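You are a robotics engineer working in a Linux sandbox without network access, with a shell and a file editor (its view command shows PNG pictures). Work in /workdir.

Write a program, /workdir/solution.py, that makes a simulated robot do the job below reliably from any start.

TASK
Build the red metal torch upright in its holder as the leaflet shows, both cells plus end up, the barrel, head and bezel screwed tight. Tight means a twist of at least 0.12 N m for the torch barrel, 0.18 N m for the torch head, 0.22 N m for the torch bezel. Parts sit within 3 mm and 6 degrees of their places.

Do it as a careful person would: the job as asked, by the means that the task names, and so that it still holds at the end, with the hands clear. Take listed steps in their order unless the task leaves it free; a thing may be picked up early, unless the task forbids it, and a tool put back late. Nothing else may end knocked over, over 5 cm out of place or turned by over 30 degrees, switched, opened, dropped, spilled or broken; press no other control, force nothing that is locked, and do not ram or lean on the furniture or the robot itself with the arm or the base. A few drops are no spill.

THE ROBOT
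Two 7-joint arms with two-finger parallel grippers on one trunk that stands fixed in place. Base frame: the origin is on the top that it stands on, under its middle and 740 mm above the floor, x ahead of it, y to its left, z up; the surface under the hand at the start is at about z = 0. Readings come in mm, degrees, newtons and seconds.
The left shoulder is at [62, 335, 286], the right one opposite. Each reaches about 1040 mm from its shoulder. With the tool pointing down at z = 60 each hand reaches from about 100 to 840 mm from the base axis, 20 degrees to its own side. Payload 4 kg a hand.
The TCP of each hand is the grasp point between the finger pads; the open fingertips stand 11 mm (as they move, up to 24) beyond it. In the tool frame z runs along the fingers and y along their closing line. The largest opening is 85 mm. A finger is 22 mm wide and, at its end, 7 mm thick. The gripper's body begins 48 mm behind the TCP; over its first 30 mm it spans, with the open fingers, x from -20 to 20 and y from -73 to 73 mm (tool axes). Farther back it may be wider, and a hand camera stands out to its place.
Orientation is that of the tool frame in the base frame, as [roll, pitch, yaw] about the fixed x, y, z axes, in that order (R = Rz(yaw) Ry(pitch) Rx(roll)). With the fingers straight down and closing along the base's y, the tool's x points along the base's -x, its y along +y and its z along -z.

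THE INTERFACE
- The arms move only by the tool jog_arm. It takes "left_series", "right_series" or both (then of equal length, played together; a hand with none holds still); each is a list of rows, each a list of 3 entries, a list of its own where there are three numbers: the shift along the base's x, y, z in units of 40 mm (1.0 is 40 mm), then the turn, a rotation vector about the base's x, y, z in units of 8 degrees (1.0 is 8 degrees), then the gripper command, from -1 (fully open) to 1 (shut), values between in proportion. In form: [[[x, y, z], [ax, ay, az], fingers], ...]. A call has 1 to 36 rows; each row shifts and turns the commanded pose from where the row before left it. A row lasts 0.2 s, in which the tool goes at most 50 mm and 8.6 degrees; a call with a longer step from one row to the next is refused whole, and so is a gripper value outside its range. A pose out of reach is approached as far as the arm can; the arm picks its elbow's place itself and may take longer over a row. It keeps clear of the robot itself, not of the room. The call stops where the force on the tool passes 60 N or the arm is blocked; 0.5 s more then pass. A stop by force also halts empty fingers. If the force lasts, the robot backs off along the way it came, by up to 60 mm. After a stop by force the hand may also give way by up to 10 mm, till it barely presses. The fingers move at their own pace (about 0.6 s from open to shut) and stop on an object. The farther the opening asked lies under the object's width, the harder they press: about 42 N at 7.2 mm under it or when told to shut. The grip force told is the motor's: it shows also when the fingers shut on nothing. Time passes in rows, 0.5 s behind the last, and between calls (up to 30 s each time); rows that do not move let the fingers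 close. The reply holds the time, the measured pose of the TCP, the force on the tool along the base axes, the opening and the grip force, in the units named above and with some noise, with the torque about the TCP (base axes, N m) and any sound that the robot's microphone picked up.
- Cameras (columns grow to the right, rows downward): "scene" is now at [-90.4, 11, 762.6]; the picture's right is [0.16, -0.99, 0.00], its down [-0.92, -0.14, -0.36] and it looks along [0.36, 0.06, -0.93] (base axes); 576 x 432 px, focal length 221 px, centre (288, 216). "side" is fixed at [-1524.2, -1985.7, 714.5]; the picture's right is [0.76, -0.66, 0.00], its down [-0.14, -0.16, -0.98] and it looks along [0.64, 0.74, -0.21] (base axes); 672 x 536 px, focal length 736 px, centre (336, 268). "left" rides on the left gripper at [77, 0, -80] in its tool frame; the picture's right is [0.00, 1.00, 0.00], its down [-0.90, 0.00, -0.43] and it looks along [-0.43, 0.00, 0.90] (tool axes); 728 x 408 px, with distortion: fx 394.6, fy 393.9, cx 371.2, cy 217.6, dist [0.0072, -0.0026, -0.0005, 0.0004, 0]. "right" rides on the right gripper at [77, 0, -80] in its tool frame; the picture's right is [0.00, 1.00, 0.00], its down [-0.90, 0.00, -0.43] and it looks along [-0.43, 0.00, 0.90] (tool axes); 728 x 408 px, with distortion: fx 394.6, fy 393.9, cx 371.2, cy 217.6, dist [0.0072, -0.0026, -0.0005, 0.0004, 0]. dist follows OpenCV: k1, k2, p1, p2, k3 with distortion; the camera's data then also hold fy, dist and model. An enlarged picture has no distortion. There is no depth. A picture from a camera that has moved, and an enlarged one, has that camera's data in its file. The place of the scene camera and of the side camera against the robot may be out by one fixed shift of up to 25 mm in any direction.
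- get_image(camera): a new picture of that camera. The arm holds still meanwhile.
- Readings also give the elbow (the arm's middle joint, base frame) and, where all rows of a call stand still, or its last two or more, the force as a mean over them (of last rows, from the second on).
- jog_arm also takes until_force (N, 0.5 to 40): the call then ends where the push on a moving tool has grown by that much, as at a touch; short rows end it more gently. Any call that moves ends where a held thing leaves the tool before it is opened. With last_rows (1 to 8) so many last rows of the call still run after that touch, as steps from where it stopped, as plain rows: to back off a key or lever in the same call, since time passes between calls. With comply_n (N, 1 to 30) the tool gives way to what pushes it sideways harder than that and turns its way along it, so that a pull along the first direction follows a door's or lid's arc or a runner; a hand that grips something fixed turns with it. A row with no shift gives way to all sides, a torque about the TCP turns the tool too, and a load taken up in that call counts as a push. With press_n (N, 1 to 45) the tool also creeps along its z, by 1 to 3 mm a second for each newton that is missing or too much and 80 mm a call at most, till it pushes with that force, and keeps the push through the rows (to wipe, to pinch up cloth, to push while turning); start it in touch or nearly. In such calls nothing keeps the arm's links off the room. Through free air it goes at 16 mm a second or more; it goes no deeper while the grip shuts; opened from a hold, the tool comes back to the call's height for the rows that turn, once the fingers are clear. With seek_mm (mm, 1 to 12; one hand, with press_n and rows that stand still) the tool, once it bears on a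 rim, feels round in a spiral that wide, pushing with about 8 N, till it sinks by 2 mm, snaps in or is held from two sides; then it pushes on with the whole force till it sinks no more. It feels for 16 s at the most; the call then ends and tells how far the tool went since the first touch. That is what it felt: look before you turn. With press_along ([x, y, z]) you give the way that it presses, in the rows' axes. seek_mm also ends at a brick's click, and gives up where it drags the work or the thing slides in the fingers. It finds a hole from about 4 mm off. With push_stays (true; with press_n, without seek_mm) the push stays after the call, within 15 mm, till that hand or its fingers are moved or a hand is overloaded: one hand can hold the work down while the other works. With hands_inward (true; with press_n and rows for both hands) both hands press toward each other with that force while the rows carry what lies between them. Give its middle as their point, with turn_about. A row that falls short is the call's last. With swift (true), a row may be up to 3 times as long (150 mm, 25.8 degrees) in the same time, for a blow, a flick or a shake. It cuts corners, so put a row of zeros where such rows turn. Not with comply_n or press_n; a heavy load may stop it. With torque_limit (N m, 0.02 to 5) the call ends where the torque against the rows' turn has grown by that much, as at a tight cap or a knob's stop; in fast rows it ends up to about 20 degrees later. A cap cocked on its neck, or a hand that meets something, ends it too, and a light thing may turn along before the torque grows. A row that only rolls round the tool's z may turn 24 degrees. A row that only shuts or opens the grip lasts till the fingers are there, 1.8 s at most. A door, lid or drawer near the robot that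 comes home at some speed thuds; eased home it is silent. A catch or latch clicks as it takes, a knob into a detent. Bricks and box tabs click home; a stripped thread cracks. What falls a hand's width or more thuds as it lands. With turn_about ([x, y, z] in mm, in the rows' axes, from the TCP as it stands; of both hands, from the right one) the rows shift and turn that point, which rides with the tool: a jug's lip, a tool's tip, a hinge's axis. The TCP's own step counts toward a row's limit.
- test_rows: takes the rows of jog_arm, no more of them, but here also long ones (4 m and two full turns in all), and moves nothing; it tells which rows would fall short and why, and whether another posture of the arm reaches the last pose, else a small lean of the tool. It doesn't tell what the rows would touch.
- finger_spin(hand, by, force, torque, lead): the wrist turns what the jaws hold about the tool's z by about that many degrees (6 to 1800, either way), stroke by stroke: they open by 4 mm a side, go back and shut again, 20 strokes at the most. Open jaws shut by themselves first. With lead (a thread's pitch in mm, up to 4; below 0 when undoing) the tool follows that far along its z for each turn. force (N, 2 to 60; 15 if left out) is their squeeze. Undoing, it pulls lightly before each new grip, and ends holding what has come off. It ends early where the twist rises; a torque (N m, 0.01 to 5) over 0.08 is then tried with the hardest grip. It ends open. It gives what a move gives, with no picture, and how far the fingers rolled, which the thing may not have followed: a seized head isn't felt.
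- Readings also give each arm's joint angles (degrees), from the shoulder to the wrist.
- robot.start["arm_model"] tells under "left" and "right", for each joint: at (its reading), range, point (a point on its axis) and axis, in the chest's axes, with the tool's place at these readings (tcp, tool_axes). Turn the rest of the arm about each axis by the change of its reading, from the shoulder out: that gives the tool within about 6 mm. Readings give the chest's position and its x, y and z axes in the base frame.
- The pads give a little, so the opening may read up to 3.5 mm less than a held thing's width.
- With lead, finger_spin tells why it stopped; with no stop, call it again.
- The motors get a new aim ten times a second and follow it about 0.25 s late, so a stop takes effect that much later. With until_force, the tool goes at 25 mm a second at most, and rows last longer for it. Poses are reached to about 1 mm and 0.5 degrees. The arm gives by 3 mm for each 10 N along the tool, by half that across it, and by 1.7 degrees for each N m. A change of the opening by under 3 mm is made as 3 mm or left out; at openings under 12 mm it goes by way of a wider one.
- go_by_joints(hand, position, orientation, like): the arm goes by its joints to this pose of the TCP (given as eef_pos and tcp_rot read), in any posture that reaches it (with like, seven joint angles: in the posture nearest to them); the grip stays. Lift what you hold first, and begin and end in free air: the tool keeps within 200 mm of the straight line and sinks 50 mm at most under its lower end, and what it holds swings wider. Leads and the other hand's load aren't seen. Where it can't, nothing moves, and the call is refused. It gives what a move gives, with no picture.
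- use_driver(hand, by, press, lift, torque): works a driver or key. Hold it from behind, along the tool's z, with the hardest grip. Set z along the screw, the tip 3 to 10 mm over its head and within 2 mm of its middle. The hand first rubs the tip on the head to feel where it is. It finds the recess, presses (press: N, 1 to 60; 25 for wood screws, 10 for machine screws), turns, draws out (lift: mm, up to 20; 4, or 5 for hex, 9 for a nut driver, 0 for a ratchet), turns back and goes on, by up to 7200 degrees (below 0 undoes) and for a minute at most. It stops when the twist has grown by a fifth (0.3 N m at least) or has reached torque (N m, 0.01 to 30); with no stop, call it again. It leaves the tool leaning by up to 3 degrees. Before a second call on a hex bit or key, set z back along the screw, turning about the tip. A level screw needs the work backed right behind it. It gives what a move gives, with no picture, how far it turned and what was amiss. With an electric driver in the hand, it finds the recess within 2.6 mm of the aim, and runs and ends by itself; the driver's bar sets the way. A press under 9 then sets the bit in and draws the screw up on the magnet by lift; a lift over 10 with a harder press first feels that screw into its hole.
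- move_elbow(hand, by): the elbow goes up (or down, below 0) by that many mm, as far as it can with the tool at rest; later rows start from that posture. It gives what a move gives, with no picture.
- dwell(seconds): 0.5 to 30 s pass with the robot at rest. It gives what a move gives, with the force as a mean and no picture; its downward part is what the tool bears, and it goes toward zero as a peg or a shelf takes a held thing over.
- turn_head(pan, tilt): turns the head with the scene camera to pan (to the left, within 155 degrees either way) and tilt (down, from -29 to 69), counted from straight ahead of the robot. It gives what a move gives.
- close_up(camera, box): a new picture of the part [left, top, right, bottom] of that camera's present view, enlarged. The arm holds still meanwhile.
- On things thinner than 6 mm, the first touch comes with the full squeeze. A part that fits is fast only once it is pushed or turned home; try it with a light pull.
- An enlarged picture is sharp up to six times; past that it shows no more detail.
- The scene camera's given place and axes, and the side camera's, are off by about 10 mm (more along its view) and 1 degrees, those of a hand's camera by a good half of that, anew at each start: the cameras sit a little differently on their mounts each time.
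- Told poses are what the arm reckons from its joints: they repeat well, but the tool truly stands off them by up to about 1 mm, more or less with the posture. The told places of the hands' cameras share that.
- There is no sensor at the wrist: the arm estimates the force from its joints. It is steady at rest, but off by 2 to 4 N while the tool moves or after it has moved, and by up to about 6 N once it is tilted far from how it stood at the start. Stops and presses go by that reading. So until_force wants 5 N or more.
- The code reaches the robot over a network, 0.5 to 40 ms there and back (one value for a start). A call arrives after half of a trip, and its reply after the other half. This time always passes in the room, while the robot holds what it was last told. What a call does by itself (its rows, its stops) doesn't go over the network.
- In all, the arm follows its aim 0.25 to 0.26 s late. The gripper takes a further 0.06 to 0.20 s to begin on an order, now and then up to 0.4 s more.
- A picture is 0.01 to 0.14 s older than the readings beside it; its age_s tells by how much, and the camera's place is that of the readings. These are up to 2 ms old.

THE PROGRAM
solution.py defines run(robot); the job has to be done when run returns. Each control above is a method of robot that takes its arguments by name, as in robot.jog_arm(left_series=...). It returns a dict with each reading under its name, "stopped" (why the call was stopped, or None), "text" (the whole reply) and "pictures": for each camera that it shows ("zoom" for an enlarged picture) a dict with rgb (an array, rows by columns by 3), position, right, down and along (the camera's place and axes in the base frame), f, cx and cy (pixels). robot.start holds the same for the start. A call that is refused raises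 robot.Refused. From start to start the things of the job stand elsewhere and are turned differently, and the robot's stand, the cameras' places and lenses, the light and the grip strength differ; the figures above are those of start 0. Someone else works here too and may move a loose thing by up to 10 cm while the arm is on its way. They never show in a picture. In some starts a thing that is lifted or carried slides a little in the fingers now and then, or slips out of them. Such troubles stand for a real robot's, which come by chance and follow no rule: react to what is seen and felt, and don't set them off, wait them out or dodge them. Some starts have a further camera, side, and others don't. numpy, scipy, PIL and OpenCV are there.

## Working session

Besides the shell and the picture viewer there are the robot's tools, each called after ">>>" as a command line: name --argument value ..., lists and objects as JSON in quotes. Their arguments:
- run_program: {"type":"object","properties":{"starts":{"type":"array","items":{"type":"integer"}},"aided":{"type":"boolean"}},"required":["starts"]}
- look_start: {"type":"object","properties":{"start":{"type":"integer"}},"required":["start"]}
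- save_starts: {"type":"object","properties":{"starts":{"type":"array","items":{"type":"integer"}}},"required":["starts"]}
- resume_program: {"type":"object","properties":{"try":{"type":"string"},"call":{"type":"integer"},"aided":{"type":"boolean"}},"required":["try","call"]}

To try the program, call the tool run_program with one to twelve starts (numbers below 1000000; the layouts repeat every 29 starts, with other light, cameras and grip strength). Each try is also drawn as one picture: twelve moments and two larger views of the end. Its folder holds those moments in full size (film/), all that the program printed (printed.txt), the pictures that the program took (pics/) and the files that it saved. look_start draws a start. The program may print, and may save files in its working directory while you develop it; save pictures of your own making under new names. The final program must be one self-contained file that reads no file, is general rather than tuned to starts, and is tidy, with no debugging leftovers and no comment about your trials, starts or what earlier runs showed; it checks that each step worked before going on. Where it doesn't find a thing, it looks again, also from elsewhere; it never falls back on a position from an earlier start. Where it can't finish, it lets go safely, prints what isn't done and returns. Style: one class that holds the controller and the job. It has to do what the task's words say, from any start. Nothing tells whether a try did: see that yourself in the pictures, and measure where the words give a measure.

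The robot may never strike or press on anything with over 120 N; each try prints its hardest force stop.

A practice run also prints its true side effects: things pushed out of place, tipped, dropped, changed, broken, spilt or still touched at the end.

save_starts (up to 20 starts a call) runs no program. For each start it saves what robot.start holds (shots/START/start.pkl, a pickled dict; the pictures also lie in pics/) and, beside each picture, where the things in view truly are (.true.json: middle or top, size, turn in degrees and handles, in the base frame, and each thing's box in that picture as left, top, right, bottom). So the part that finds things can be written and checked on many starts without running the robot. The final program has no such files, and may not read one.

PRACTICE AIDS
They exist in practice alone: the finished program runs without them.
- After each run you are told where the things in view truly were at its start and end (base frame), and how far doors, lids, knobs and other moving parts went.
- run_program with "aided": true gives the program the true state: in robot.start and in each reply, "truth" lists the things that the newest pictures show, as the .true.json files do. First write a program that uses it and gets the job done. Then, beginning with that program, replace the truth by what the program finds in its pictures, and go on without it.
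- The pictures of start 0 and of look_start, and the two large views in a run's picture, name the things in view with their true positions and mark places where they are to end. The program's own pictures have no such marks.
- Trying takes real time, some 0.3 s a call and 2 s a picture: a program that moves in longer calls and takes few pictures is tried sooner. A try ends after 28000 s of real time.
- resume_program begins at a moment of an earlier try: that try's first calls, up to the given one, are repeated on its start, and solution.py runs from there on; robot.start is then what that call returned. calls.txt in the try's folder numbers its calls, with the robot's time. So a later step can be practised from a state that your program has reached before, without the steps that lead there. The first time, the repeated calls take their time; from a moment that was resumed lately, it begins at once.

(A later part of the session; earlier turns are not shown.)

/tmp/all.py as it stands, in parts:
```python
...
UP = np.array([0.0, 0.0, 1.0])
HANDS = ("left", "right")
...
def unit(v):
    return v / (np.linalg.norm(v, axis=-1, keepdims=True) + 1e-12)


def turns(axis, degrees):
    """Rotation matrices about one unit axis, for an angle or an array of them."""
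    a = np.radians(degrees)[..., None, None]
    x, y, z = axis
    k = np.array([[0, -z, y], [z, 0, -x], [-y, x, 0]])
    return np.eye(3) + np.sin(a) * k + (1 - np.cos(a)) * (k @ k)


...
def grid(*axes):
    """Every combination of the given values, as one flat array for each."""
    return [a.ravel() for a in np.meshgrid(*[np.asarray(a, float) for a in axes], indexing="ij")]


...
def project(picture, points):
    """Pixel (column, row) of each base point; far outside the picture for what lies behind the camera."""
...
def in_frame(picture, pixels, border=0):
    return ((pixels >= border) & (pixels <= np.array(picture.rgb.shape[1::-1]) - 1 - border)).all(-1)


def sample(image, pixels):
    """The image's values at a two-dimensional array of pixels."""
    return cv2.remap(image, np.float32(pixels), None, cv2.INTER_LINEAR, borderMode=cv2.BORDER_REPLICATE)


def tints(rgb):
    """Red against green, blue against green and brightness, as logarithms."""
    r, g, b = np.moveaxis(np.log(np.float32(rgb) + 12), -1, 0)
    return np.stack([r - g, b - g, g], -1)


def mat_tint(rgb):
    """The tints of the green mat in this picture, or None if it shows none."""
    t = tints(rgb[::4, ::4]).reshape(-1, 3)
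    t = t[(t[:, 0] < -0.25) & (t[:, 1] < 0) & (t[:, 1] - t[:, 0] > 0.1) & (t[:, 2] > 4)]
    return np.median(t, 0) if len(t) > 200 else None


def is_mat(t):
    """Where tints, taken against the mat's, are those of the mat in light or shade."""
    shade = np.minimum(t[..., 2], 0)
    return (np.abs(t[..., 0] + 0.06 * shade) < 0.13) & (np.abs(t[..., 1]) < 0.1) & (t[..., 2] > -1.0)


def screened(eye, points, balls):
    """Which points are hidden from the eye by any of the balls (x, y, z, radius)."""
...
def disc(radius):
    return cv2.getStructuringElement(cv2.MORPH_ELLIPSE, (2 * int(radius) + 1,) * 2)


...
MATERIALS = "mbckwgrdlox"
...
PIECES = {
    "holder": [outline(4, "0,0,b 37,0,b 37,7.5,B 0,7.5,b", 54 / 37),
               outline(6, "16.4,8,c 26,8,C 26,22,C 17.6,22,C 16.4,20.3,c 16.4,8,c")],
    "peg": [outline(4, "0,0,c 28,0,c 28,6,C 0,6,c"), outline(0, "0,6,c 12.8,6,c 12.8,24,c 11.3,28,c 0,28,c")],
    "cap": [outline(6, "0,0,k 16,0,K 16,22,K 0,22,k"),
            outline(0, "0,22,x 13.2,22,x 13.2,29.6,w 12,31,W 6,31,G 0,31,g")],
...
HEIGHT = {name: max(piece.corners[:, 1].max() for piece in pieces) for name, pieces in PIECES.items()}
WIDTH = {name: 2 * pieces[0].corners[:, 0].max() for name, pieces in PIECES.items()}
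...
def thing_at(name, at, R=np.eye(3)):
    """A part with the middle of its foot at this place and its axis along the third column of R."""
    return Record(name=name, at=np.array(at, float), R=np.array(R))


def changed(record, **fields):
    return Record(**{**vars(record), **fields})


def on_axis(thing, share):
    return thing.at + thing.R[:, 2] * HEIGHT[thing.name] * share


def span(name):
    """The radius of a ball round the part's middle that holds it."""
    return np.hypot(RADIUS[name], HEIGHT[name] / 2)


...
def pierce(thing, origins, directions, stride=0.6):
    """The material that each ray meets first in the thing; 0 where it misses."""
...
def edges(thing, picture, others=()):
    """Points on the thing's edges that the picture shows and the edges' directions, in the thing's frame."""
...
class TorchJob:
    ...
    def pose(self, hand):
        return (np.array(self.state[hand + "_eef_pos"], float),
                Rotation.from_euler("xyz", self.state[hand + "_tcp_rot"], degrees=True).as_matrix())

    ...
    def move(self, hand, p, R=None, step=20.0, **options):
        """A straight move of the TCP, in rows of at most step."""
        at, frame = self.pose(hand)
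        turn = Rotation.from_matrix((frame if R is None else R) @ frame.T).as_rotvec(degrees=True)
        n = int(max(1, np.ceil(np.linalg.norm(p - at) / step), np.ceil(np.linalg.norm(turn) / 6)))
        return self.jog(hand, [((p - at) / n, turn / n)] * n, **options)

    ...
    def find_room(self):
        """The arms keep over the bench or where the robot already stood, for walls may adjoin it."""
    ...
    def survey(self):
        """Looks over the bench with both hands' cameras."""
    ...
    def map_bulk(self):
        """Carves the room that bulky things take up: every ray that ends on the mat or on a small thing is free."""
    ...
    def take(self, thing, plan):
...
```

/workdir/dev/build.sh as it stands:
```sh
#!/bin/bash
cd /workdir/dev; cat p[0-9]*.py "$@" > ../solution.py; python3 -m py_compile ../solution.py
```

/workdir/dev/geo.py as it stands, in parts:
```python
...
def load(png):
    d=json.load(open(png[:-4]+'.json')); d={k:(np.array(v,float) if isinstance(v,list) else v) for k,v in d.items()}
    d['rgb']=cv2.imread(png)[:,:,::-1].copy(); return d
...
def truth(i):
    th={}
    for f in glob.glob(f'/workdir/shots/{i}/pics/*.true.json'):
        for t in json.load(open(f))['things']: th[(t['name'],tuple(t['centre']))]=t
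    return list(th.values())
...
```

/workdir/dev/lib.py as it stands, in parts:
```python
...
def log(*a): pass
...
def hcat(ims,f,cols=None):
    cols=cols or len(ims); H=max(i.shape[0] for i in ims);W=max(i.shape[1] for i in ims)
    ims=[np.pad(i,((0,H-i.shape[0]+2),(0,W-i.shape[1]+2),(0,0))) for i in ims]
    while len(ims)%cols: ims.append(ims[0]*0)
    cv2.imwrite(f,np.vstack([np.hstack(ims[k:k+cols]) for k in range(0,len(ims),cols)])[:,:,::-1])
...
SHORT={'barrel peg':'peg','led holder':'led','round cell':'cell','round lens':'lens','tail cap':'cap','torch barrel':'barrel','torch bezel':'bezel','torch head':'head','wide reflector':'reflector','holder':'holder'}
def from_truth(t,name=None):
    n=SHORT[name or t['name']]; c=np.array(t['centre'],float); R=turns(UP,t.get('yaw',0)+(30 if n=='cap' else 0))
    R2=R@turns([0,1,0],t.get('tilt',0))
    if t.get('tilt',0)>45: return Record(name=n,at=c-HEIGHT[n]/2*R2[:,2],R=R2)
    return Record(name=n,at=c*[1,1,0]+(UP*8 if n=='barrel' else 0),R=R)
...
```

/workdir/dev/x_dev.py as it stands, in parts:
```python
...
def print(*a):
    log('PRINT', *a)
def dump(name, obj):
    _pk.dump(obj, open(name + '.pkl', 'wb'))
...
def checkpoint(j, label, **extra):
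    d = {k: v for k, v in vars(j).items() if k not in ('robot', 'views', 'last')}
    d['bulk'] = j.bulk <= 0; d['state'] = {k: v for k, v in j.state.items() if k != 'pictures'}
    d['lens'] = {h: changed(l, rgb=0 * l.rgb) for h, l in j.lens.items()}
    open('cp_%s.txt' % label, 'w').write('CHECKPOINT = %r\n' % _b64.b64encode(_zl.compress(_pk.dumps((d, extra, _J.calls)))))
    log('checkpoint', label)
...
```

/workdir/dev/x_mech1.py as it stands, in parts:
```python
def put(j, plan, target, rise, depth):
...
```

View /tmp/a.png

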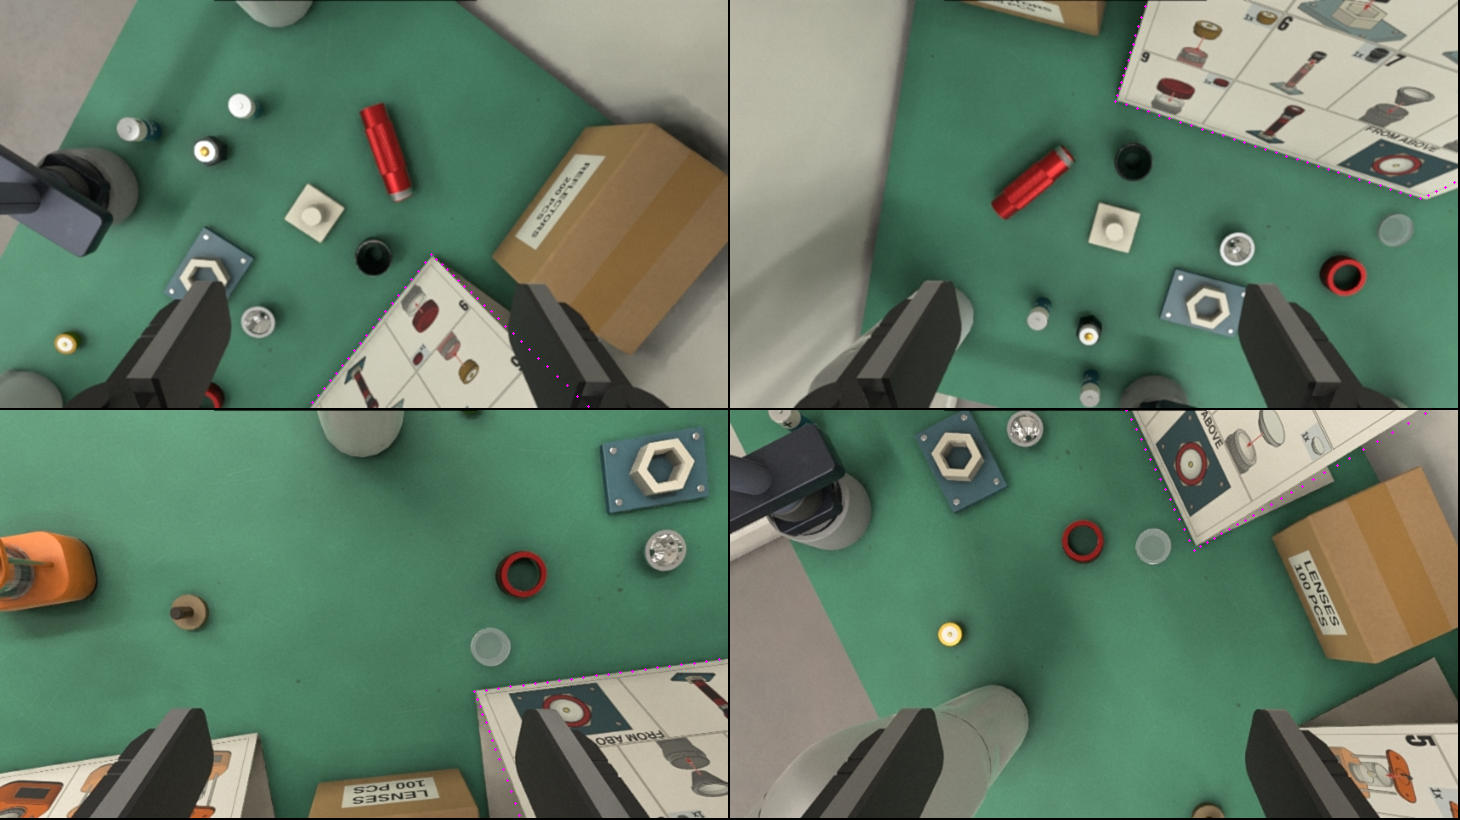

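```bash
cd /workdir; cat > dev/p3a_find.py <<'E'


# ---------------------------------------------------------------- finding the parts by their colours

PITCH = 1.5
PLANE = 12.0
# For each material: its tints against the mat's, and how widely they spread.
COLOURS = {
    "m": ((0.00, 0.00, -0.05), (0.07, 0.05, 0.25)),
    "b": ((0.30, 0.40, -0.30), (0.20, 0.10, 0.30)),
    "c": ((0.75, 0.20, 0.40), (0.12, 0.10, 0.25)),
    "k": ((0.50, 0.20, -1.20), (0.25, 0.15, 0.40)),
    "w": ((0.75, 0.25, 0.50), (0.12, 0.10, 0.25)),
    "g": ((0.90, -0.30, 0.40), (0.15, 0.25, 0.25)),
    "r": ((2.00, 0.30, -1.10), (0.30, 0.15, 0.40)),
    "d": ((1.50, 0.25, -1.30), (0.40, 0.15, 0.40)),
    "l": ((0.45, 0.15, 0.15), (0.12, 0.08, 0.15)),
    "o": ((0.40, -0.40, -0.30), (0.25, 0.25, 0.30)),
    "x": ((0.65, 0.22, 0.10), (0.20, 0.10, 0.50)),
}


def evidence(t):
    """For each material, how much likelier it makes these tints than mat or clutter do (a logarithm)."""
    odds = np.array([np.exp(-0.5 * (((t - np.float32(mean)) / np.float32(spread)) ** 2).sum(-1)) * 0.1 / np.prod(spread)
                     for mean, spread in (COLOURS[material] for material in MATERIALS)], np.float32)
    return np.log((0.3 + np.minimum(odds, 8)) / (1 + np.minimum(odds[0], 8) / 2))


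def resting(name, lie, spin, middle=(0, 0, 0)):
    """A part on the bench with its axis turned from upright by lie, toward the heading spin."""
    R = turns(UP, spin) @ turns([0, 1, 0], lie)
    height = abs(R[2, 2]) * HEIGHT[name] / 2 + np.sin(np.radians(lie)) * WIDTH[name] / 2
    return thing_at(name, np.array([middle[0], middle[1], height]) - R[:, 2] * HEIGHT[name] / 2, R)


def spins(name, lie):
    sides = PIECES[name][0].sides
    return range(0, 360 if lie % 180 else 180 if name == "holder" else 360 // sides if sides else 1, 15)


@functools.lru_cache(maxsize=None)
def stencil(name, lie, spin, slant, height):
    """A resting part and a rim of mat round it, seen from above its x axis and cast on the level PLANE.

    Gives a sample of places (in steps of PITCH), their materials, and the area that each stands for."""
    thing = resting(name, lie, spin)
    eye = height * np.array([np.tan(np.radians(slant)), 0, 1])
    middle = eye + (on_axis(thing, 0.5) - eye) * (height - PLANE) / (height - on_axis(thing, 0.5)[2])
    pitch = PITCH * (2 if span(name) > 40 else 1)
    steps = np.arange(-1, 1, pitch / (1.5 * span(name) + 6)) * (1.5 * span(name) + 6)
    places = np.c_[tuple(grid(steps, steps, [0]))] + middle
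    met = pierce(thing, eye[None], unit(places - eye), 0.9)
    rim = cv2.dilate(np.uint8(met > 0).reshape(len(steps), -1), disc(6 / pitch)).ravel()
    chosen = np.random.default_rng(0).permutation(np.flatnonzero(rim))
    return places[chosen[:600], :2] / PITCH, met[chosen[:600]].astype(int), pitch ** 2 * max(len(chosen) / 600, 1)


def spot_things(picture, kinds, middle, reach):
    """The parts of these kinds (name, lie) that the picture shows within reach of a point, best first.

    Each has a 'score', the evidence summed over its area, and a 'fit', the mean evidence on it."""
    tint = mat_tint(picture.rgb)
    steps = np.arange(-reach - 180, reach + 180, PITCH)
    plane = np.stack(np.meshgrid(middle[0] + steps, middle[1] + steps, [PLANE], indexing="ij"), -1)[:, :, 0]
    pixels = project(picture, plane)
    shown = in_frame(picture, pixels, 2) & (tint is not None)
    coarse = shown[::3, ::3].copy()
    coarse[coarse] = ~screened(picture.at, plane[::3, ::3][coarse], picture.screens)
    shown &= np.kron(coarse, np.ones((3, 3), bool))[:len(steps), :len(steps)]
    t = sample(tints(cv2.GaussianBlur(picture.rgb, (0, 0), 0.3 * picture.focal[0] / picture.at[2] + 0.1)), pixels)[shown]
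    t -= 0 if tint is None else tint
    odds, mat = np.zeros((len(MATERIALS),) + shown.shape, np.float32), np.zeros(shown.shape, np.float32)
    odds[:, shown], mat[shown] = evidence(t), is_mat(t)
    away = plane[..., :2] - picture.at[:2]
    seeds = (cv2.blur(shown - mat, (35, 35)) > 0.12) & (cv2.blur(mat, (75, 75)) > 0.08) & shown
    seeds &= (np.linalg.norm(away, axis=2) < picture.at[2]) & (np.abs(plane - middle)[..., :2].max(2) < reach)
    seeds = 2 * np.argwhere(seeds[::2, ::2])
    tiles = (seeds // int(picture.at[2] / 8 / PITCH)) @ [1000, 1]
    height, found = int(1.3 ** round(np.log(picture.at[2]) / np.log(1.3))), []
    for tile in np.unique(tiles):
        cells = seeds[tiles == tile] @ [len(steps), 1]
        x, y = -away.reshape(-1, 2)[cells].mean(0)
        azimuth, slant = np.degrees(np.arctan2(y, x)), np.degrees(np.arctan2(np.hypot(x, y), picture.at[2]))
        turn = turns(UP, azimuth)[:2, :2].T
        for name, lie in kinds:
            tried = []
            for spin in spins(name, lie):
                places, materials, area = stencil(name, lie, spin, 5 * round(slant / 5), height)
                offsets = np.round(places @ turn).astype(int) @ [len(steps), 1]
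                weights, index = np.where(materials, 1, 0.4), offsets + materials * shown.size
                few = cells[np.argsort(-odds.take(cells[:, None] + index[:50], mode="clip") @ weights[:50])[:10]]
                scores = odds.take(few[:, None] + index, mode="clip") @ weights * area
                tried.append((scores.max(), spin, few[scores.argmax()], offsets, materials))
            score, spin, cell, offsets, materials = max(tried, key=lambda entry: entry[0])
            seen, part = shown.take(cell + offsets, mode="clip"), materials > 0
            if score > 0 and seen[part].mean() > 0.6 and mat.take(cell + offsets[~part], mode="clip").mean() > 0.3:
                fit = odds.take((cell + offsets + materials * shown.size)[seen & part], mode="clip").mean()
                thing = resting(name, lie, spin + azimuth, plane.reshape(-1, 3)[cell])
                found.append((changed(thing, score=score, fit=fit), cell + offsets[part]))
    claimed, things = np.zeros(shown.shape, np.uint8), []
    for thing, cells in sorted(found, key=lambda entry: -entry[0].score):
        if thing.fit > 0.5 and claimed.take(cells, mode="clip").mean() < 0.4:
            own = np.zeros_like(claimed)
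            own.put(cells, 1, mode="clip")
            claimed |= cv2.morphologyEx(own, cv2.MORPH_CLOSE, disc(6))
            things.append(thing)
    return things


AS_LAID_OUT = [(name, 0) for name in PIECES] + [("barrel", 90)]
E
cat > /tmp/d.py <<'E'
exec(open('dev/lib.py').read())
def show(p,found):
    im=p.rgb.copy()
    for t in found:
        P,_=edges(t,p); uv=project(p,P@t.R.T+t.at)
        for u in uv[::3]: cv2.circle(im,tuple(int(a) for a in u),0,(255,0,255),-1)
        u=project(p,on_axis(t,1)); cv2.putText(im,'%s %.1f %d'%(t.name,t.fit,t.score/100),(int(u[0])+10,int(u[1])-16),0,.4,(255,255,0))
    return im
if __name__=='__main__':
  ims=[]
  for run,s in (('008_start9',9),('007_start14',14),('007_start8',8),('007_start2',2)):
    v=pickle.load(open(f'runs/{run}/views.pkl','rb')); v=v if isinstance(v,list) else v[0]
    T=[from_truth(t) for t in geo.truth(s) if t['name'] in SHORT]
    for p in v:
        t0=time.time(); f=spot_things(p,AS_LAID_OUT,p.at*[1,1,0],p.at[2])
        o=[]
        for t in f:
            d=[np.linalg.norm((on_axis(t,.5)-on_axis(u,.5))[:2]) for u in T if u.name==t.name]
            o.append('%s%s %.1f/%d'%('' if d and min(d)<18 else '**',t.name,t.fit,t.score/100))
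        print(s,'%.1fs'%(time.time()-t0),', '.join(o))
        if len(f)>5: ims.append(show(p,f))
  hcat(ims[::max(1,len(ims)//4)][:4],'/tmp/a.png',2)
E
python3 /tmp/d.py
```

```text
9 3.9s **lens 2.0/32, **lens 1.6/23, **lens 0.9/10
9 0.8s **lens 1.6/22, **lens 1.5/20, **lens 0.6/6
9 0.5s lens 2.0/33, **lens 1.6/24, **lens 1.0/14, **lens 1.1/10, **lens 0.9/10, **lens 0.5/6
9 3.1s **holder 0.9/75, lens 2.0/32, **lens 1.9/30
9 0.4s **lens 1.8/26, **lens 1.6/22, **lens 1.5/21, **lens 1.4/19, **lens 1.3/17, **lens 1.3/17, **lens 1.2/16, **lens 1.2/16, **lens 1.1/15, **lens 1.1/14
9 0.4s **holder 0.9/70, lens 2.1/32, **lens 1.8/30, **lens 1.4/19, **lens 1.3/18, **lens 0.8/8
9 0.5s **holder 1.1/85, **lens 1.9/31, lens 2.1/31, peg 1.0/31, **peg 0.6/15
9 0.4s **lens 1.7/25, **lens 1.0/9, **lens 0.8/8
14 0.8s lens 2.0/32, **lens 1.2/11, **lens 0.5/5
14 0.4s **peg 0.8/23, **lens 1.5/22, **lens 1.5/21, **lens 1.6/21, **lens 1.5/20, **lens 1.5/20, **lens 1.4/19, **lens 1.4/19, **lens 1.4/19
14 0.4s lens 1.9/31, **lens 1.7/25, **lens 1.3/18
14 0.4s **lens 1.7/23, **lens 0.5/6
14 0.4s lens 2.0/35, **lens 1.2/15, **lens 1.0/11
14 0.7s **lens 1.8/31, lens 1.9/30, **lens 1.6/21
14 0.5s **holder 1.1/84, **lens 2.1/34, **lens 2.0/29, **lens 1.9/26, **lens 1.6/23, **lens 1.6/22, **lens 1.5/20, **lens 1.4/19, **lens 1.4/18, **lens 1.2/17, **lens 1.3/17, **lens 1.3/16, **lens 1.1/16, **lens 1.2/15, **lens 1.1/15
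14 0.4s **holder 0.8/63, peg 0.5/18, **lens 0.8/10, **lens 0.6/7, **lens 0.6/7
14 0.4s **holder 0.8/64, lens 2.0/33, **lens 2.0/28, **lens 1.8/24, **lens 1.3/18, **lens 1.2/17, **lens 1.0/14, **lens 0.9/13, **lens 0.9/12, **lens 0.8/11, **lens 0.7/9, **lens 0.7/9
14 0.4s **holder 0.7/55, **lens 1.3/18, **lens 1.4/18, **lens 1.3/16, **lens 1.2/16, **head 0.5/7
14 0.4s **holder 1.0/79, lens 2.1/32, barrel 0.7/23, **lens 1.5/21, **lens 1.4/20, **lens 0.9/13
8 0.4s **holder 0.7/55, **lens 2.0/28, **lens 2.0/28, lens 1.4/23, **lens 1.4/23, **lens 1.5/22, **lens 1.3/19
8 0.4s **holder 0.7/58, lens 2.0/32, **lens 1.7/26, **lens 1.2/17, **lens 1.2/16, **lens 1.2/16, **lens 0.8/12, **lens 0.8/11, **lens 0.8/11, **lens 0.8/11
8 0.5s **lens 1.6/21, **lens 1.5/20, **lens 1.0/13, **lens 0.7/10, **lens 0.6/8, **lens 0.6/7
8 0.5s lens 2.0/32, **lens 1.9/28, **lens 1.8/28, barrel 0.5/18, **lens 1.0/12, **lens 0.9/12, **lens 0.8/10, **lens 0.7/9, **lens 0.6/6
8 0.4s **holder 0.7/62, **lens 1.9/27, peg 0.7/24, **lens 1.6/22, **lens 0.7/9, **lens 0.8/8
8 0.5s **lens 1.3/17, **lens 1.1/15
8 0.8s **lens 1.4/20, **lens 1.1/14, **lens 1.0/13, **lens 1.0/13, **lens 0.9/12
8 0.4s 
8 0.4s lens 2.1/33, **holder 0.7/31, **lens 1.9/28, **lens 1.5/16
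8 0.4s **lens 1.6/22, **lens 1.1/15
2 0.5s **lens 1.9/26, **lens 1.5/21, lens 1.5/21, **lens 1.5/21, **lens 1.1/15, **lens 0.9/9, **lens 0.6/8, **lens 0.8/8
2 0.4s **holder 0.6/49, lens 2.0/32, **lens 1.6/24, **lens 0.6/8, **lens 0.6/8
2 0.4s **lens 1.9/26, **lens 1.5/20, **lens 1.3/16
2 0.4s **holder 0.8/53, lens 2.1/32
2 0.4s lens 2.1/32, **lens 2.1/28, **lens 0.7/8
2 0.4s **lens 1.5/20, **lens 1.4/19, **lens 1.4/18, **lens 1.3/18, **lens 1.3/18, **lens 1.3/17, **lens 1.3/17, **lens 1.0/13, **lens 0.9/12, **lens 0.7/8
2 0.4s **holder 1.1/90, lens 2.1/34, **lens 1.8/29, peg 0.9/28, **lens 1.5/23, barrel 0.6/22, **lens 1.0/13, **lens 0.6/10, **lens 0.8/10
```

```bash
cd /workdir; cat > dev/x_survey.py <<'E'
def run(robot):
    j = TorchJob(robot)
    try:
        j.find_room()
        for h in HANDS: j.move(h, j.pose(h)[0] + 90 * UP, step=30)
        j.survey(); dump('views', j.views); j.map_bulk(); checkpoint(j, 'survey')
    except Exception:
        log(_tb.format_exc())
E
dev/build.sh x_dev.py x_survey.py
```

```text
(no output)
```

>>> run_program --starts '[0,3,11,15,17,21,23,27]' --aided true

```text
start 0: the program ran to its end; ended at 54 s after 33 calls; force stops 0; side effects: none; picture: runs/010_start0/film.png
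truly, at the start (base frame, mm): tail cap middle [157.0, 270.0, 16.0], turned 141.0 degrees; round cell middle [-28.0, 225.0, 25.0], turned -154.0 degrees; round cell middle [150.0, 99.0, 25.0], turned -169.0 degrees; led holder middle [48.0, -124.0, 7.0], turned -37.0 degrees; wide reflector middle [196.0, -303.0, 12.0], turned -161.0 degrees; round lens middle [304.0, 14.0, 5.0], turned -151.0 degrees; torch barrel middle [327.0, -139.0, 16.0], turned 133.0 degrees; torch head middle [316.0, -204.0, 21.0], turned 102.0 degrees; torch bezel middle [160.0, -164.0, 10.0], turned 109.0 degrees; leaflet middle [471.0, -27.0, 133.0], turned -88.0 degrees; lens carton middle [540.0, -370.0, 45.0], turned -93.0 degrees; barrel peg middle [245.0, 130.0, 14.0], turned -90.0 degrees; reflector carton middle [535.0, 315.0, 60.0], turned -88.0 degrees; burnt module middle [245.0, -560.0, 20.0], turned -70.0 degrees
truly, at the end (base frame, mm): tail cap middle [157.0, 270.0, 16.0], turned 141.0 degrees; round cell middle [-28.0, 225.0, 25.0], turned -154.0 degrees; round cell middle [150.0, 99.0, 25.0], turned -169.0 degrees; led holder middle [48.0, -124.0, 7.0], turned -37.0 degrees; wide reflector middle [196.0, -303.0, 12.0], turned -161.0 degrees; round lens middle [304.0, 14.0, 5.0], turned -151.0 degrees; torch barrel middle [327.0, -139.0, 16.0], turned 133.0 degrees; torch head middle [316.0, -204.0, 21.0], turned 102.0 degrees; torch bezel middle [160.0, -164.0, 10.0], turned 109.0 degrees; barrel peg middle [245.0, 130.0, 14.0], turned -90.0 degrees

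start 3: the program ran to its end; ended at 58 s after 31 calls; force stops 0; side effects: none; picture: runs/010_start3/film.png
truly, at the start (base frame, mm): tail cap middle [80.0, -142.0, 16.0], turned 57.0 degrees; round cell middle [189.0, 254.0, 25.0], turned 74.0 degrees; round cell middle [250.0, 229.0, 25.0], turned 103.0 degrees; led holder middle [139.0, -113.0, 7.0], turned 178.0 degrees; wide reflector middle [300.0, -182.0, 12.0], turned -171.0 degrees; round lens middle [13.0, -182.0, 5.0], turned -101.0 degrees; torch barrel middle [160.0, 102.0, 66.0], turned -112.0 degrees; torch head middle [357.0, -278.0, 21.0], turned -152.0 degrees; torch bezel middle [272.0, 17.0, 10.0], turned -53.0 degrees; leaflet middle [467.0, -14.0, 133.0], turned -90.0 degrees; reflector carton middle [535.0, 315.0, 60.0], turned -88.0 degrees; lens carton middle [540.0, -370.0, 45.0], turned -93.0 degrees; barrel peg middle [160.0, 102.0, 14.0], turned -112.0 degrees
truly, at the end (base frame, mm): tail cap middle [80.0, -142.0, 16.0], turned 57.0 degrees; round cell middle [189.0, 254.0, 25.0], turned 74.0 degrees; round cell middle [250.0, 229.0, 25.0], turned 103.0 degrees; led holder middle [139.0, -113.0, 7.0], turned 178.0 degrees; wide reflector middle [300.0, -182.0, 12.0], turned -171.0 degrees; round lens middle [13.0, -182.0, 5.0], turned -101.0 degrees; torch barrel middle [160.0, 102.0, 66.0], turned -112.0 degrees; torch head middle [357.0, -278.0, 21.0], turned -152.0 degrees; torch bezel middle [272.0, 17.0, 10.0], turned -53.0 degrees; thumb nut middle [175.0, -673.0, 123.0], turned -90.0 degrees; burnt module middle [245.0, -560.0, 20.0], turned -70.0 degrees; lantern hood middle [175.0, -720.0, 120.0], turned -90.0 degrees

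start 11: the program ran to its end; ended at 48 s after 32 calls; force stops 0; side effects: none; picture: runs/010_start11/film.png
truly, at the start (base frame, mm): tail cap middle [75.0, 60.0, 16.0], turned 91.0 degrees; round cell middle [43.0, 239.0, 25.0], turned -65.0 degrees; round cell middle [110.0, 159.0, 25.0], turned -84.0 degrees; led holder middle [87.0, -87.0, 7.0], turned 71.0 degrees; wide reflector middle [343.0, -71.0, 12.0], turned 131.0 degrees; round lens middle [293.0, -192.0, 5.0], turned 161.0 degrees; torch barrel middle [391.0, 99.0, 16.0], turned 163.0 degrees; torch head middle [261.0, 15.0, 21.0], turned -65.0 degrees; torch bezel middle [226.0, -312.0, 10.0], turned -26.0 degrees; lens carton middle [540.0, -370.0, 45.0], turned -93.0 degrees; reflector carton middle [535.0, 315.0, 60.0], turned -88.0 degrees; leaflet middle [506.0, -41.0, 133.0], turned -93.0 degrees; barrel peg middle [259.0, 123.0, 14.0], turned -65.0 degrees
truly, at the end (base frame, mm): tail cap middle [75.0, 60.0, 16.0], turned 91.0 degrees; round cell middle [43.0, 239.0, 25.0], turned -65.0 degrees; round cell middle [110.0, 159.0, 25.0], turned -84.0 degrees; led holder middle [87.0, -87.0, 7.0], turned 71.0 degrees; wide reflector middle [343.0, -71.0, 12.0], turned 131.0 degrees; round lens middle [293.0, -192.0, 5.0], turned 161.0 degrees; torch barrel middle [391.0, 99.0, 16.0], turned 163.0 degrees; torch head middle [261.0, 15.0, 21.0], turned -65.0 degrees; torch bezel middle [226.0, -312.0, 10.0], turned -26.0 degrees

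start 15: the program ran to its end; ended at 46 s after 28 calls; force stops 0; side effects: none; picture: runs/010_start15/film.png
truly, at the start (base frame, mm): tail cap middle [302.0, 2.0, 16.0], turned 48.0 degrees; round cell middle [70.0, 207.0, 25.0], turned 171.0 degrees; round cell middle [284.0, 203.0, 25.0], turned -86.0 degrees; led holder middle [90.0, -26.0, 7.0], turned -127.0 degrees; wide reflector middle [18.0, -127.0, 12.0], turned 12.0 degrees; round lens middle [209.0, -291.0, 5.0], turned 175.0 degrees; torch barrel middle [193.0, 104.0, 20.0], turned 91.0 degrees; torch head middle [324.0, -80.0, 21.0], turned -81.0 degrees; torch bezel middle [207.0, -125.0, 10.0], turned -175.0 degrees; leaflet middle [494.0, 4.0, 133.0], turned -92.0 degrees; reflector carton middle [535.0, 365.0, 60.0], turned -88.0 degrees; barrel peg middle [254.0, 131.0, 14.0], turned -78.0 degrees; lens carton middle [540.0, -320.0, 45.0], turned -93.0 degrees
truly, at the end (base frame, mm): tail cap middle [302.0, 2.0, 16.0], turned 48.0 degrees; round cell middle [70.0, 207.0, 25.0], turned 171.0 degrees; round cell middle [284.0, 203.0, 25.0], turned -86.0 degrees; led holder middle [90.0, -26.0, 7.0], turned -127.0 degrees; wide reflector middle [18.0, -127.0, 12.0], turned 12.0 degrees; round lens middle [209.0, -291.0, 5.0], turned 175.0 degrees; torch barrel middle [193.0, 104.0, 20.0], turned 91.0 degrees; torch head middle [324.0, -80.0, 21.0], turned -81.0 degrees; torch bezel middle [207.0, -125.0, 10.0], turned -175.0 degrees; burnt module middle [245.0, -510.0, 20.0], turned -70.0 degrees; lens carton middle [540.0, -320.0, 45.0], turned -93.0 degrees

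start 17: the program ran to its end; ended at 57 s after 35 calls; force stops 0; side effects: none; picture: runs/010_start17/film.png
truly, at the start (base frame, mm): tail cap middle [190.0, 381.0, 16.0], turned 180.0 degrees; round cell middle [91.0, 759.0, 25.0], turned -100.0 degrees; round cell middle [173.0, 719.0, 25.0], turned -55.0 degrees; led holder middle [55.0, 433.0, 7.0], turned -152.0 degrees; wide reflector middle [47.0, 596.0, 12.0], turned 121.0 degrees; round lens middle [166.0, 201.0, 5.0], turned 141.0 degrees; torch barrel middle [312.0, 544.0, 16.0], turned -136.0 degrees; torch head middle [324.0, 736.0, 21.0], turned -41.0 degrees; torch bezel middle [318.0, 446.0, 10.0], turned -88.0 degrees; burnt module middle [245.0, 40.0, 20.0], turned -70.0 degrees; thumb nut middle [175.0, -73.0, 123.0], turned -90.0 degrees; leaflet middle [494.0, -120.0, 133.0], turned -90.0 degrees; lantern hood middle [175.0, -120.0, 120.0], turned -90.0 degrees; lens carton middle [540.0, 230.0, 45.0], turned -93.0 degrees; lantern globe middle [175.0, -120.0, 78.0], turned -90.0 degrees; cone reflector middle [175.0, -120.0, 71.0], turned -90.0 degrees
truly, at the end (base frame, mm): tail cap middle [190.0, 381.0, 16.0], turned 180.0 degrees; round cell middle [91.0, 759.0, 25.0], turned -100.0 degrees; round cell middle [173.0, 719.0, 25.0], turned -55.0 degrees; led holder middle [55.0, 433.0, 7.0], turned -152.0 degrees; wide reflector middle [47.0, 596.0, 12.0], turned 121.0 degrees; round lens middle [166.0, 201.0, 5.0], turned 141.0 degrees; torch barrel middle [312.0, 544.0, 16.0], turned -136.0 degrees; torch head middle [324.0, 736.0, 21.0], turned -41.0 degrees; torch bezel middle [318.0, 446.0, 10.0], turned -88.0 degrees; thumb nut middle [175.0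, -167.0, 123.0], turned -90.0 degrees; scrap tray middle [265.0, -320.0, 13.0], turned -90.0 degrees; lantern hood middle [175.0, -120.0, 120.0], turned -90.0 degrees; thumb nut middle [175.0, -73.0, 123.0], turned -90.0 degrees; lantern globe middle [175.0, -120.0, 78.0], turned -90.0 degrees; leaflet middle [494.0, -120.0, 133.0], turned -90.0 degrees; cone reflector middle [175.0, -120.0, 71.0], turned -90.0 degrees

start 21: the program ran to its end; ended at 55 s after 31 calls; force stops 0; side effects: none; picture: runs/010_start21/film.png
truly, at the start (base frame, mm): tail cap middle [128.0, 150.0, 16.0], turned -14.0 degrees; round cell middle [238.0, -117.0, 25.0], turned -114.0 degrees; round cell middle [62.0, -87.0, 25.0], turned -149.0 degrees; led holder middle [246.0, 294.0, 7.0], turned 69.0 degrees; wide reflector middle [217.0, 53.0, 12.0], turned 162.0 degrees; round lens middle [206.0, 375.0, 5.0], turned 71.0 degrees; torch barrel middle [138.0, -74.0, 21.0], turned 86.0 degrees; torch head middle [149.0, 232.0, 21.0], turned -102.0 degrees; torch bezel middle [35.0, 96.0, 10.0], turned 97.0 degrees; barrel peg middle [142.0, -119.0, 14.0], turned 88.0 degrees
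truly, at the end (base frame, mm): tail cap middle [128.0, 150.0, 16.0], turned -14.0 degrees; round cell middle [238.0, -117.0, 25.0], turned -114.0 degrees; round cell middle [62.0, -87.0, 25.0], turned -149.0 degrees; led holder middle [246.0, 294.0, 7.0], turned 69.0 degrees; wide reflector middle [217.0, 53.0, 12.0], turned 162.0 degrees; round lens middle [206.0, 375.0, 5.0], turned 71.0 degrees; torch barrel middle [138.0, -74.0, 21.0], turned 86.0 degrees; torch head middle [149.0, 232.0, 21.0], turned -102.0 degrees; torch bezel middle [35.0, 96.0, 10.0], turned 97.0 degrees; barrel peg middle [142.0, -119.0, 14.0], turned 88.0 degrees

start 23: the program ran to its end; ended at 60 s after 37 calls; force stops 0; side effects: none; picture: runs/010_start23/film.png
truly, at the start (base frame, mm): tail cap middle [156.0, -627.0, 16.0], turned 167.0 degrees; round cell middle [264.0, -464.0, 25.0], turned -91.0 degrees; round cell middle [159.0, -542.0, 25.0], turned -85.0 degrees; led holder middle [337.0, -286.0, 7.0], turned -159.0 degrees; wide reflector middle [310.0, -82.0, 12.0], turned 34.0 degrees; round lens middle [252.0, -163.0, 5.0], turned -62.0 degrees; torch barrel middle [38.0, -189.0, 16.0], turned -63.0 degrees; torch head middle [133.0, -126.0, 21.0], turned -31.0 degrees; torch bezel middle [196.0, 26.0, 10.0], turned -117.0 degrees; barrel peg middle [105.0, -480.0, 14.0], turned 90.0 degrees
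truly, at the end (base frame, mm): tail cap middle [156.0, -627.0, 16.0], turned 167.0 degrees; round cell middle [264.0, -464.0, 25.0], turned -91.0 degrees; round cell middle [159.0, -542.0, 25.0], turned -85.0 degrees; led holder middle [337.0, -286.0, 7.0], turned -159.0 degrees; wide reflector middle [310.0, -82.0, 12.0], turned 34.0 degrees; round lens middle [252.0, -163.0, 5.0], turned -62.0 degrees; torch barrel middle [38.0, -189.0, 16.0], turned -63.0 degrees; torch head middle [133.0, -126.0, 21.0], turned -31.0 degrees; torch bezel middle [196.0, 26.0, 10.0], turned -117.0 degrees; barrel peg middle [105.0, -480.0, 14.0], turned 90.0 degrees; reflector carton middle [-185.0, -665.0, 60.0], turned 92.0 degrees

start 27: the program ran to its end; ended at 64 s after 37 calls; force stops 0; side effects: none; picture: runs/010_start27/film.png
truly, at the start (base frame, mm): tail cap middle [70.0, 550.0, 16.0], turned -108.0 degrees; round cell middle [8.0, 440.0, 25.0], turned 59.0 degrees; round cell middle [280.0, 494.0, 25.0], turned 153.0 degrees; led holder middle [25.0, 137.0, 7.0], turned -129.0 degrees; wide reflector middle [45.0, 196.0, 12.0], turned -95.0 degrees; round lens middle [222.0, 54.0, 5.0], turned 135.0 degrees; torch barrel middle [314.0, 147.0, 16.0], turned 56.0 degrees; torch head middle [337.0, 377.0, 21.0], turned 40.0 degrees; torch bezel middle [312.0, 86.0, 10.0], turned -159.0 degrees; reflector carton middle [535.0, 615.0, 60.0], turned -88.0 degrees; lens carton middle [540.0, -70.0, 45.0], turned -93.0 degrees; leaflet middle [514.0, 266.0, 133.0], turned -90.0 degrees; barrel peg middle [245.0, 430.0, 14.0], turned -90.0 degrees; burnt module middle [245.0, -260.0, 20.0], turned -70.0 degrees
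truly, at the end (base frame, mm): tail cap middle [70.0, 550.0, 16.0], turned -108.0 degrees; round cell middle [8.0, 440.0, 25.0], turned 59.0 degrees; round cell middle [280.0, 494.0, 25.0], turned 153.0 degrees; led holder middle [25.0, 137.0, 7.0], turned -129.0 degrees; wide reflector middle [45.0, 196.0, 12.0], turned -95.0 degrees; round lens middle [222.0, 54.0, 5.0], turned 135.0 degrees; torch barrel middle [314.0, 147.0, 16.0], turned 56.0 degrees; torch head middle [337.0, 377.0, 21.0], turned 40.0 degrees; torch bezel middle [312.0, 86.0, 10.0], turned -159.0 degrees; thumb nut middle [175.0, -467.0, 123.0], turned -90.0 degrees; lantern hood middle [175.0, -420.0, 120.0], turned -90.0 degrees; thumb nut middle [175.0, -373.0, 123.0], turned -90.0 degrees; lantern globe middle [175.0, -420.0, 78.0], turned -90.0 degrees; lantern base middle [175.0, -420.0, 64.0], turned -90.0 degrees; scrap tray middle [265.0, -620.0, 13.0], turned -90.0 degrees
```

```bash
cd /workdir; cat >> dev/lib.py <<'E'
DATA={9:'008_start9',14:'007_start14',8:'007_start8',2:'007_start2',**{s:'010_start%d'%s for s in (0,3,11,15,17,21,23,27)}}
def views(s):
    v=pickle.load(open(f'/workdir/runs/{DATA[s]}/views.pkl','rb')); return v if isinstance(v,list) else v[0]
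def true_things(s):
    T=[from_truth(t) for t in geo.truth(s) if t['name'] in SHORT]
    sh={8:400,17:600,27:300,15:50,12:400,26:400}
    return T
E
cat > /tmp/c.py <<'E'
exec(open('dev/lib.py').read())
F={}; crops={}
for s in DATA:
    T=true_things(s); V=views(s)
    H=[t for p in V for t in spot_things(p,[('holder',0)],p.at*[1,1,0],p.at[2])]
    h=max(H,key=lambda t:t.score); print(s,h.at,np.degrees(np.arctan2(h.R[1,0],h.R[0,0]))%180); h.R=np.eye(3); T.append(h)
    for p in V:
        tint=mat_tint(p.rgb)
        if tint is None: continue
        t=tints(cv2.GaussianBlur(p.rgb,(0,0),.3))-tint; non=1-np.float32(is_mat(t))
        for th in T:
            c=on_axis(th,.5); uv=project(p,c)
            if not in_frame(p,uv,45) or screened(p.at,c[None],p.screens+[0,0,0,22])[0] or unit(p.at-c)[2]<.72: continue
            if any(o is not th and np.linalg.norm(on_axis(o,.5)-c)<span(o.name)*.7+span(th.name)*.7+14 for o in T): continue
            n=int(span(th.name)*1.0+10); u,v=np.meshgrid(np.arange(-n,n+1),np.arange(-n,n+1)); px=np.stack([u,v],-1)+np.round(uv)
            rays=unit(np.c_[(px.reshape(-1,2)-p.centre)/p.focal,np.ones(u.size)]@p.axes.T)
            M=pierce(th,p.at[None],rays).reshape(u.shape); obj=np.uint8(M>0); ring=cv2.dilate(obj,disc(4))-obj
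            big=sample(non,np.stack(np.meshgrid(np.arange(-n-11,n+12),np.arange(-n-11,n+12)),-1)+np.round(uv))
            sc=cv2.matchTemplate(big,np.float32(obj)-np.float32(ring),cv2.TM_CCORR); k=np.unravel_index(sc.argmax(),sc.shape)
            if sc.max()<.5*obj.sum(): continue
            px=px+[k[1]-11,k[0]-11]; f=sample(t,px)
            crops.setdefault(th.name,[]).append(cv2.resize(sample(p.rgb,px),(80,80)))
            for m in range(11):
                sel=(M==m) if m else ring>0
                if sel.sum(): F.setdefault((th.name,MATERIALS[m]),[]).append(f[sel][:150:1] if sel.sum()<150 else f[sel][np.linspace(0,sel.sum()-1,150).astype(int)])
for k in sorted(F,key=lambda k:(k[1],k[0])):
    f=np.vstack(F[k]); q=np.percentile(f,[16,50,84],axis=0); print(k,len(F[k]),len(f)//len(F[k]),q[1],(q[2]-q[0])/2)
pickle.dump(F,open('/tmp/F.pkl','wb'))
hcat([c[int(i)] for n,c in crops.items() for i in np.linspace(0,len(c)-1,18)],'/tmp/a.png',18)
E
python3 /tmp/c.py
```

```text
9 [171.9 -24.6   0. ] 5.142189881807667
14 [ 169.6 -322.     0. ] 6.6955955079323415
8 [165.4 382.3   0. ] 178.5270045583714
2 [171.  -18.4   0. ] 5.011091420196863
0 [172.3 -16.    0. ] 177.6915084239655
3 [174.8 -20.2   0. ] 1.273030020057277
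11 [177.  -15.6   0. ] 5.116027506869216
15 [170.   25.5   0. ] 173.8379523501161
17 [178.8 587.5   0. ] 4.855813677259391
21 [122.8  19.8   0. ] 2.0053832080832876
23 [ 178.3 -324.5    0. ] 179.99999999999997
27 [177.2 284.2   0. ] 179.86234699093765
('cell', 'b') 67 125 [ 0.08  0.14 -0.41] [0.24 0.07 0.31]
('holder', 'b') 31 150 [ 0.23  0.24 -0.21] [0.08 0.03 0.22]
('holder', 'c') 31 150 [0.49 0.12 0.38] [0.03 0.03 0.32]
('peg', 'c') 22 150 [0.49 0.09 0.38] [0.02 0.02 0.16]
('bezel', 'd') 12 150 [ 1.01  0.   -1.39] [0.49 0.07 0.31]
('cap', 'g') 27 79 [ 0.62 -0.33  0.08] [0.09 0.33 0.29]
('led', 'g') 28 149 [ 0.54 -0.24  0.19] [0.1  0.25 0.32]
('cap', 'k') 27 150 [ 0.19  0.08 -1.06] [0.19 0.08 0.49]
('head', 'k') 29 150 [ 0.22  0.09 -1.4 ] [0.18 0.09 0.6 ]
('lens', 'l') 30 150 [0.32 0.13 0.1 ] [0.03 0.02 0.07]
('barrel', 'm') 12 150 [ 0.11  0.01 -0.41] [0.27 0.03 0.35]
('bezel', 'm') 12 150 [ 0.12  0.01 -0.56] [0.22 0.03 0.5 ]
('cap', 'm') 27 150 [ 0.05  0.02 -0.27] [0.04 0.02 0.26]
('cell', 'm') 68 150 [ 0.03  0.02 -0.16] [0.06 0.03 0.21]
('head', 'm') 29 150 [ 0.05  0.02 -0.31] [0.07 0.03 0.42]
('holder', 'm') 31 150 [ 0.04  0.04 -0.23] [0.07 0.08 0.19]
('led', 'm') 28 150 [ 0.1  -0.01 -0.16] [0.18 0.13 0.25]
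('lens', 'm') 30 150 [ 0.05  0.02 -0.05] [0.07 0.03 0.09]
('peg', 'm') 22 150 [ 0.08  0.01 -0.18] [0.14 0.02 0.17]
('reflector', 'm') 33 150 [ 0.08  0.03 -0.2 ] [0.15 0.06 0.25]
('led', 'o') 28 62 [ 0.42 -0.51 -0.37] [0.22 0.36 0.39]
('barrel', 'r') 12 150 [ 1.65  0.17 -1.11] [0.37 0.06 0.36]
('bezel', 'r') 12 150 [ 1.52  0.14 -1.05] [0.42 0.07 0.29]
('cap', 'w') 27 150 [0.46 0.16 0.31] [0.04 0.04 0.21]
('cell', 'w') 68 150 [0.46 0.16 0.31] [0.04 0.04 0.16]
('led', 'w') 28 147 [0.49 0.13 0.53] [0.03 0.11 0.12]
('reflector', 'w') 33 150 [0.47 0.16 0.19] [0.03 0.02 0.25]
('barrel', 'x') 12 147 [ 0.5   0.14 -0.2 ] [0.43 0.07 0.38]
('cap', 'x') 27 49 [ 0.42  0.14 -0.01] [0.04 0.02 0.18]
('head', 'x') 29 81 [ 0.43  0.14 -0.18] [0.07 0.03 0.35]
('reflector', 'x') 33 52 [0.41 0.15 0.09] [0.1  0.04 0.35]
```

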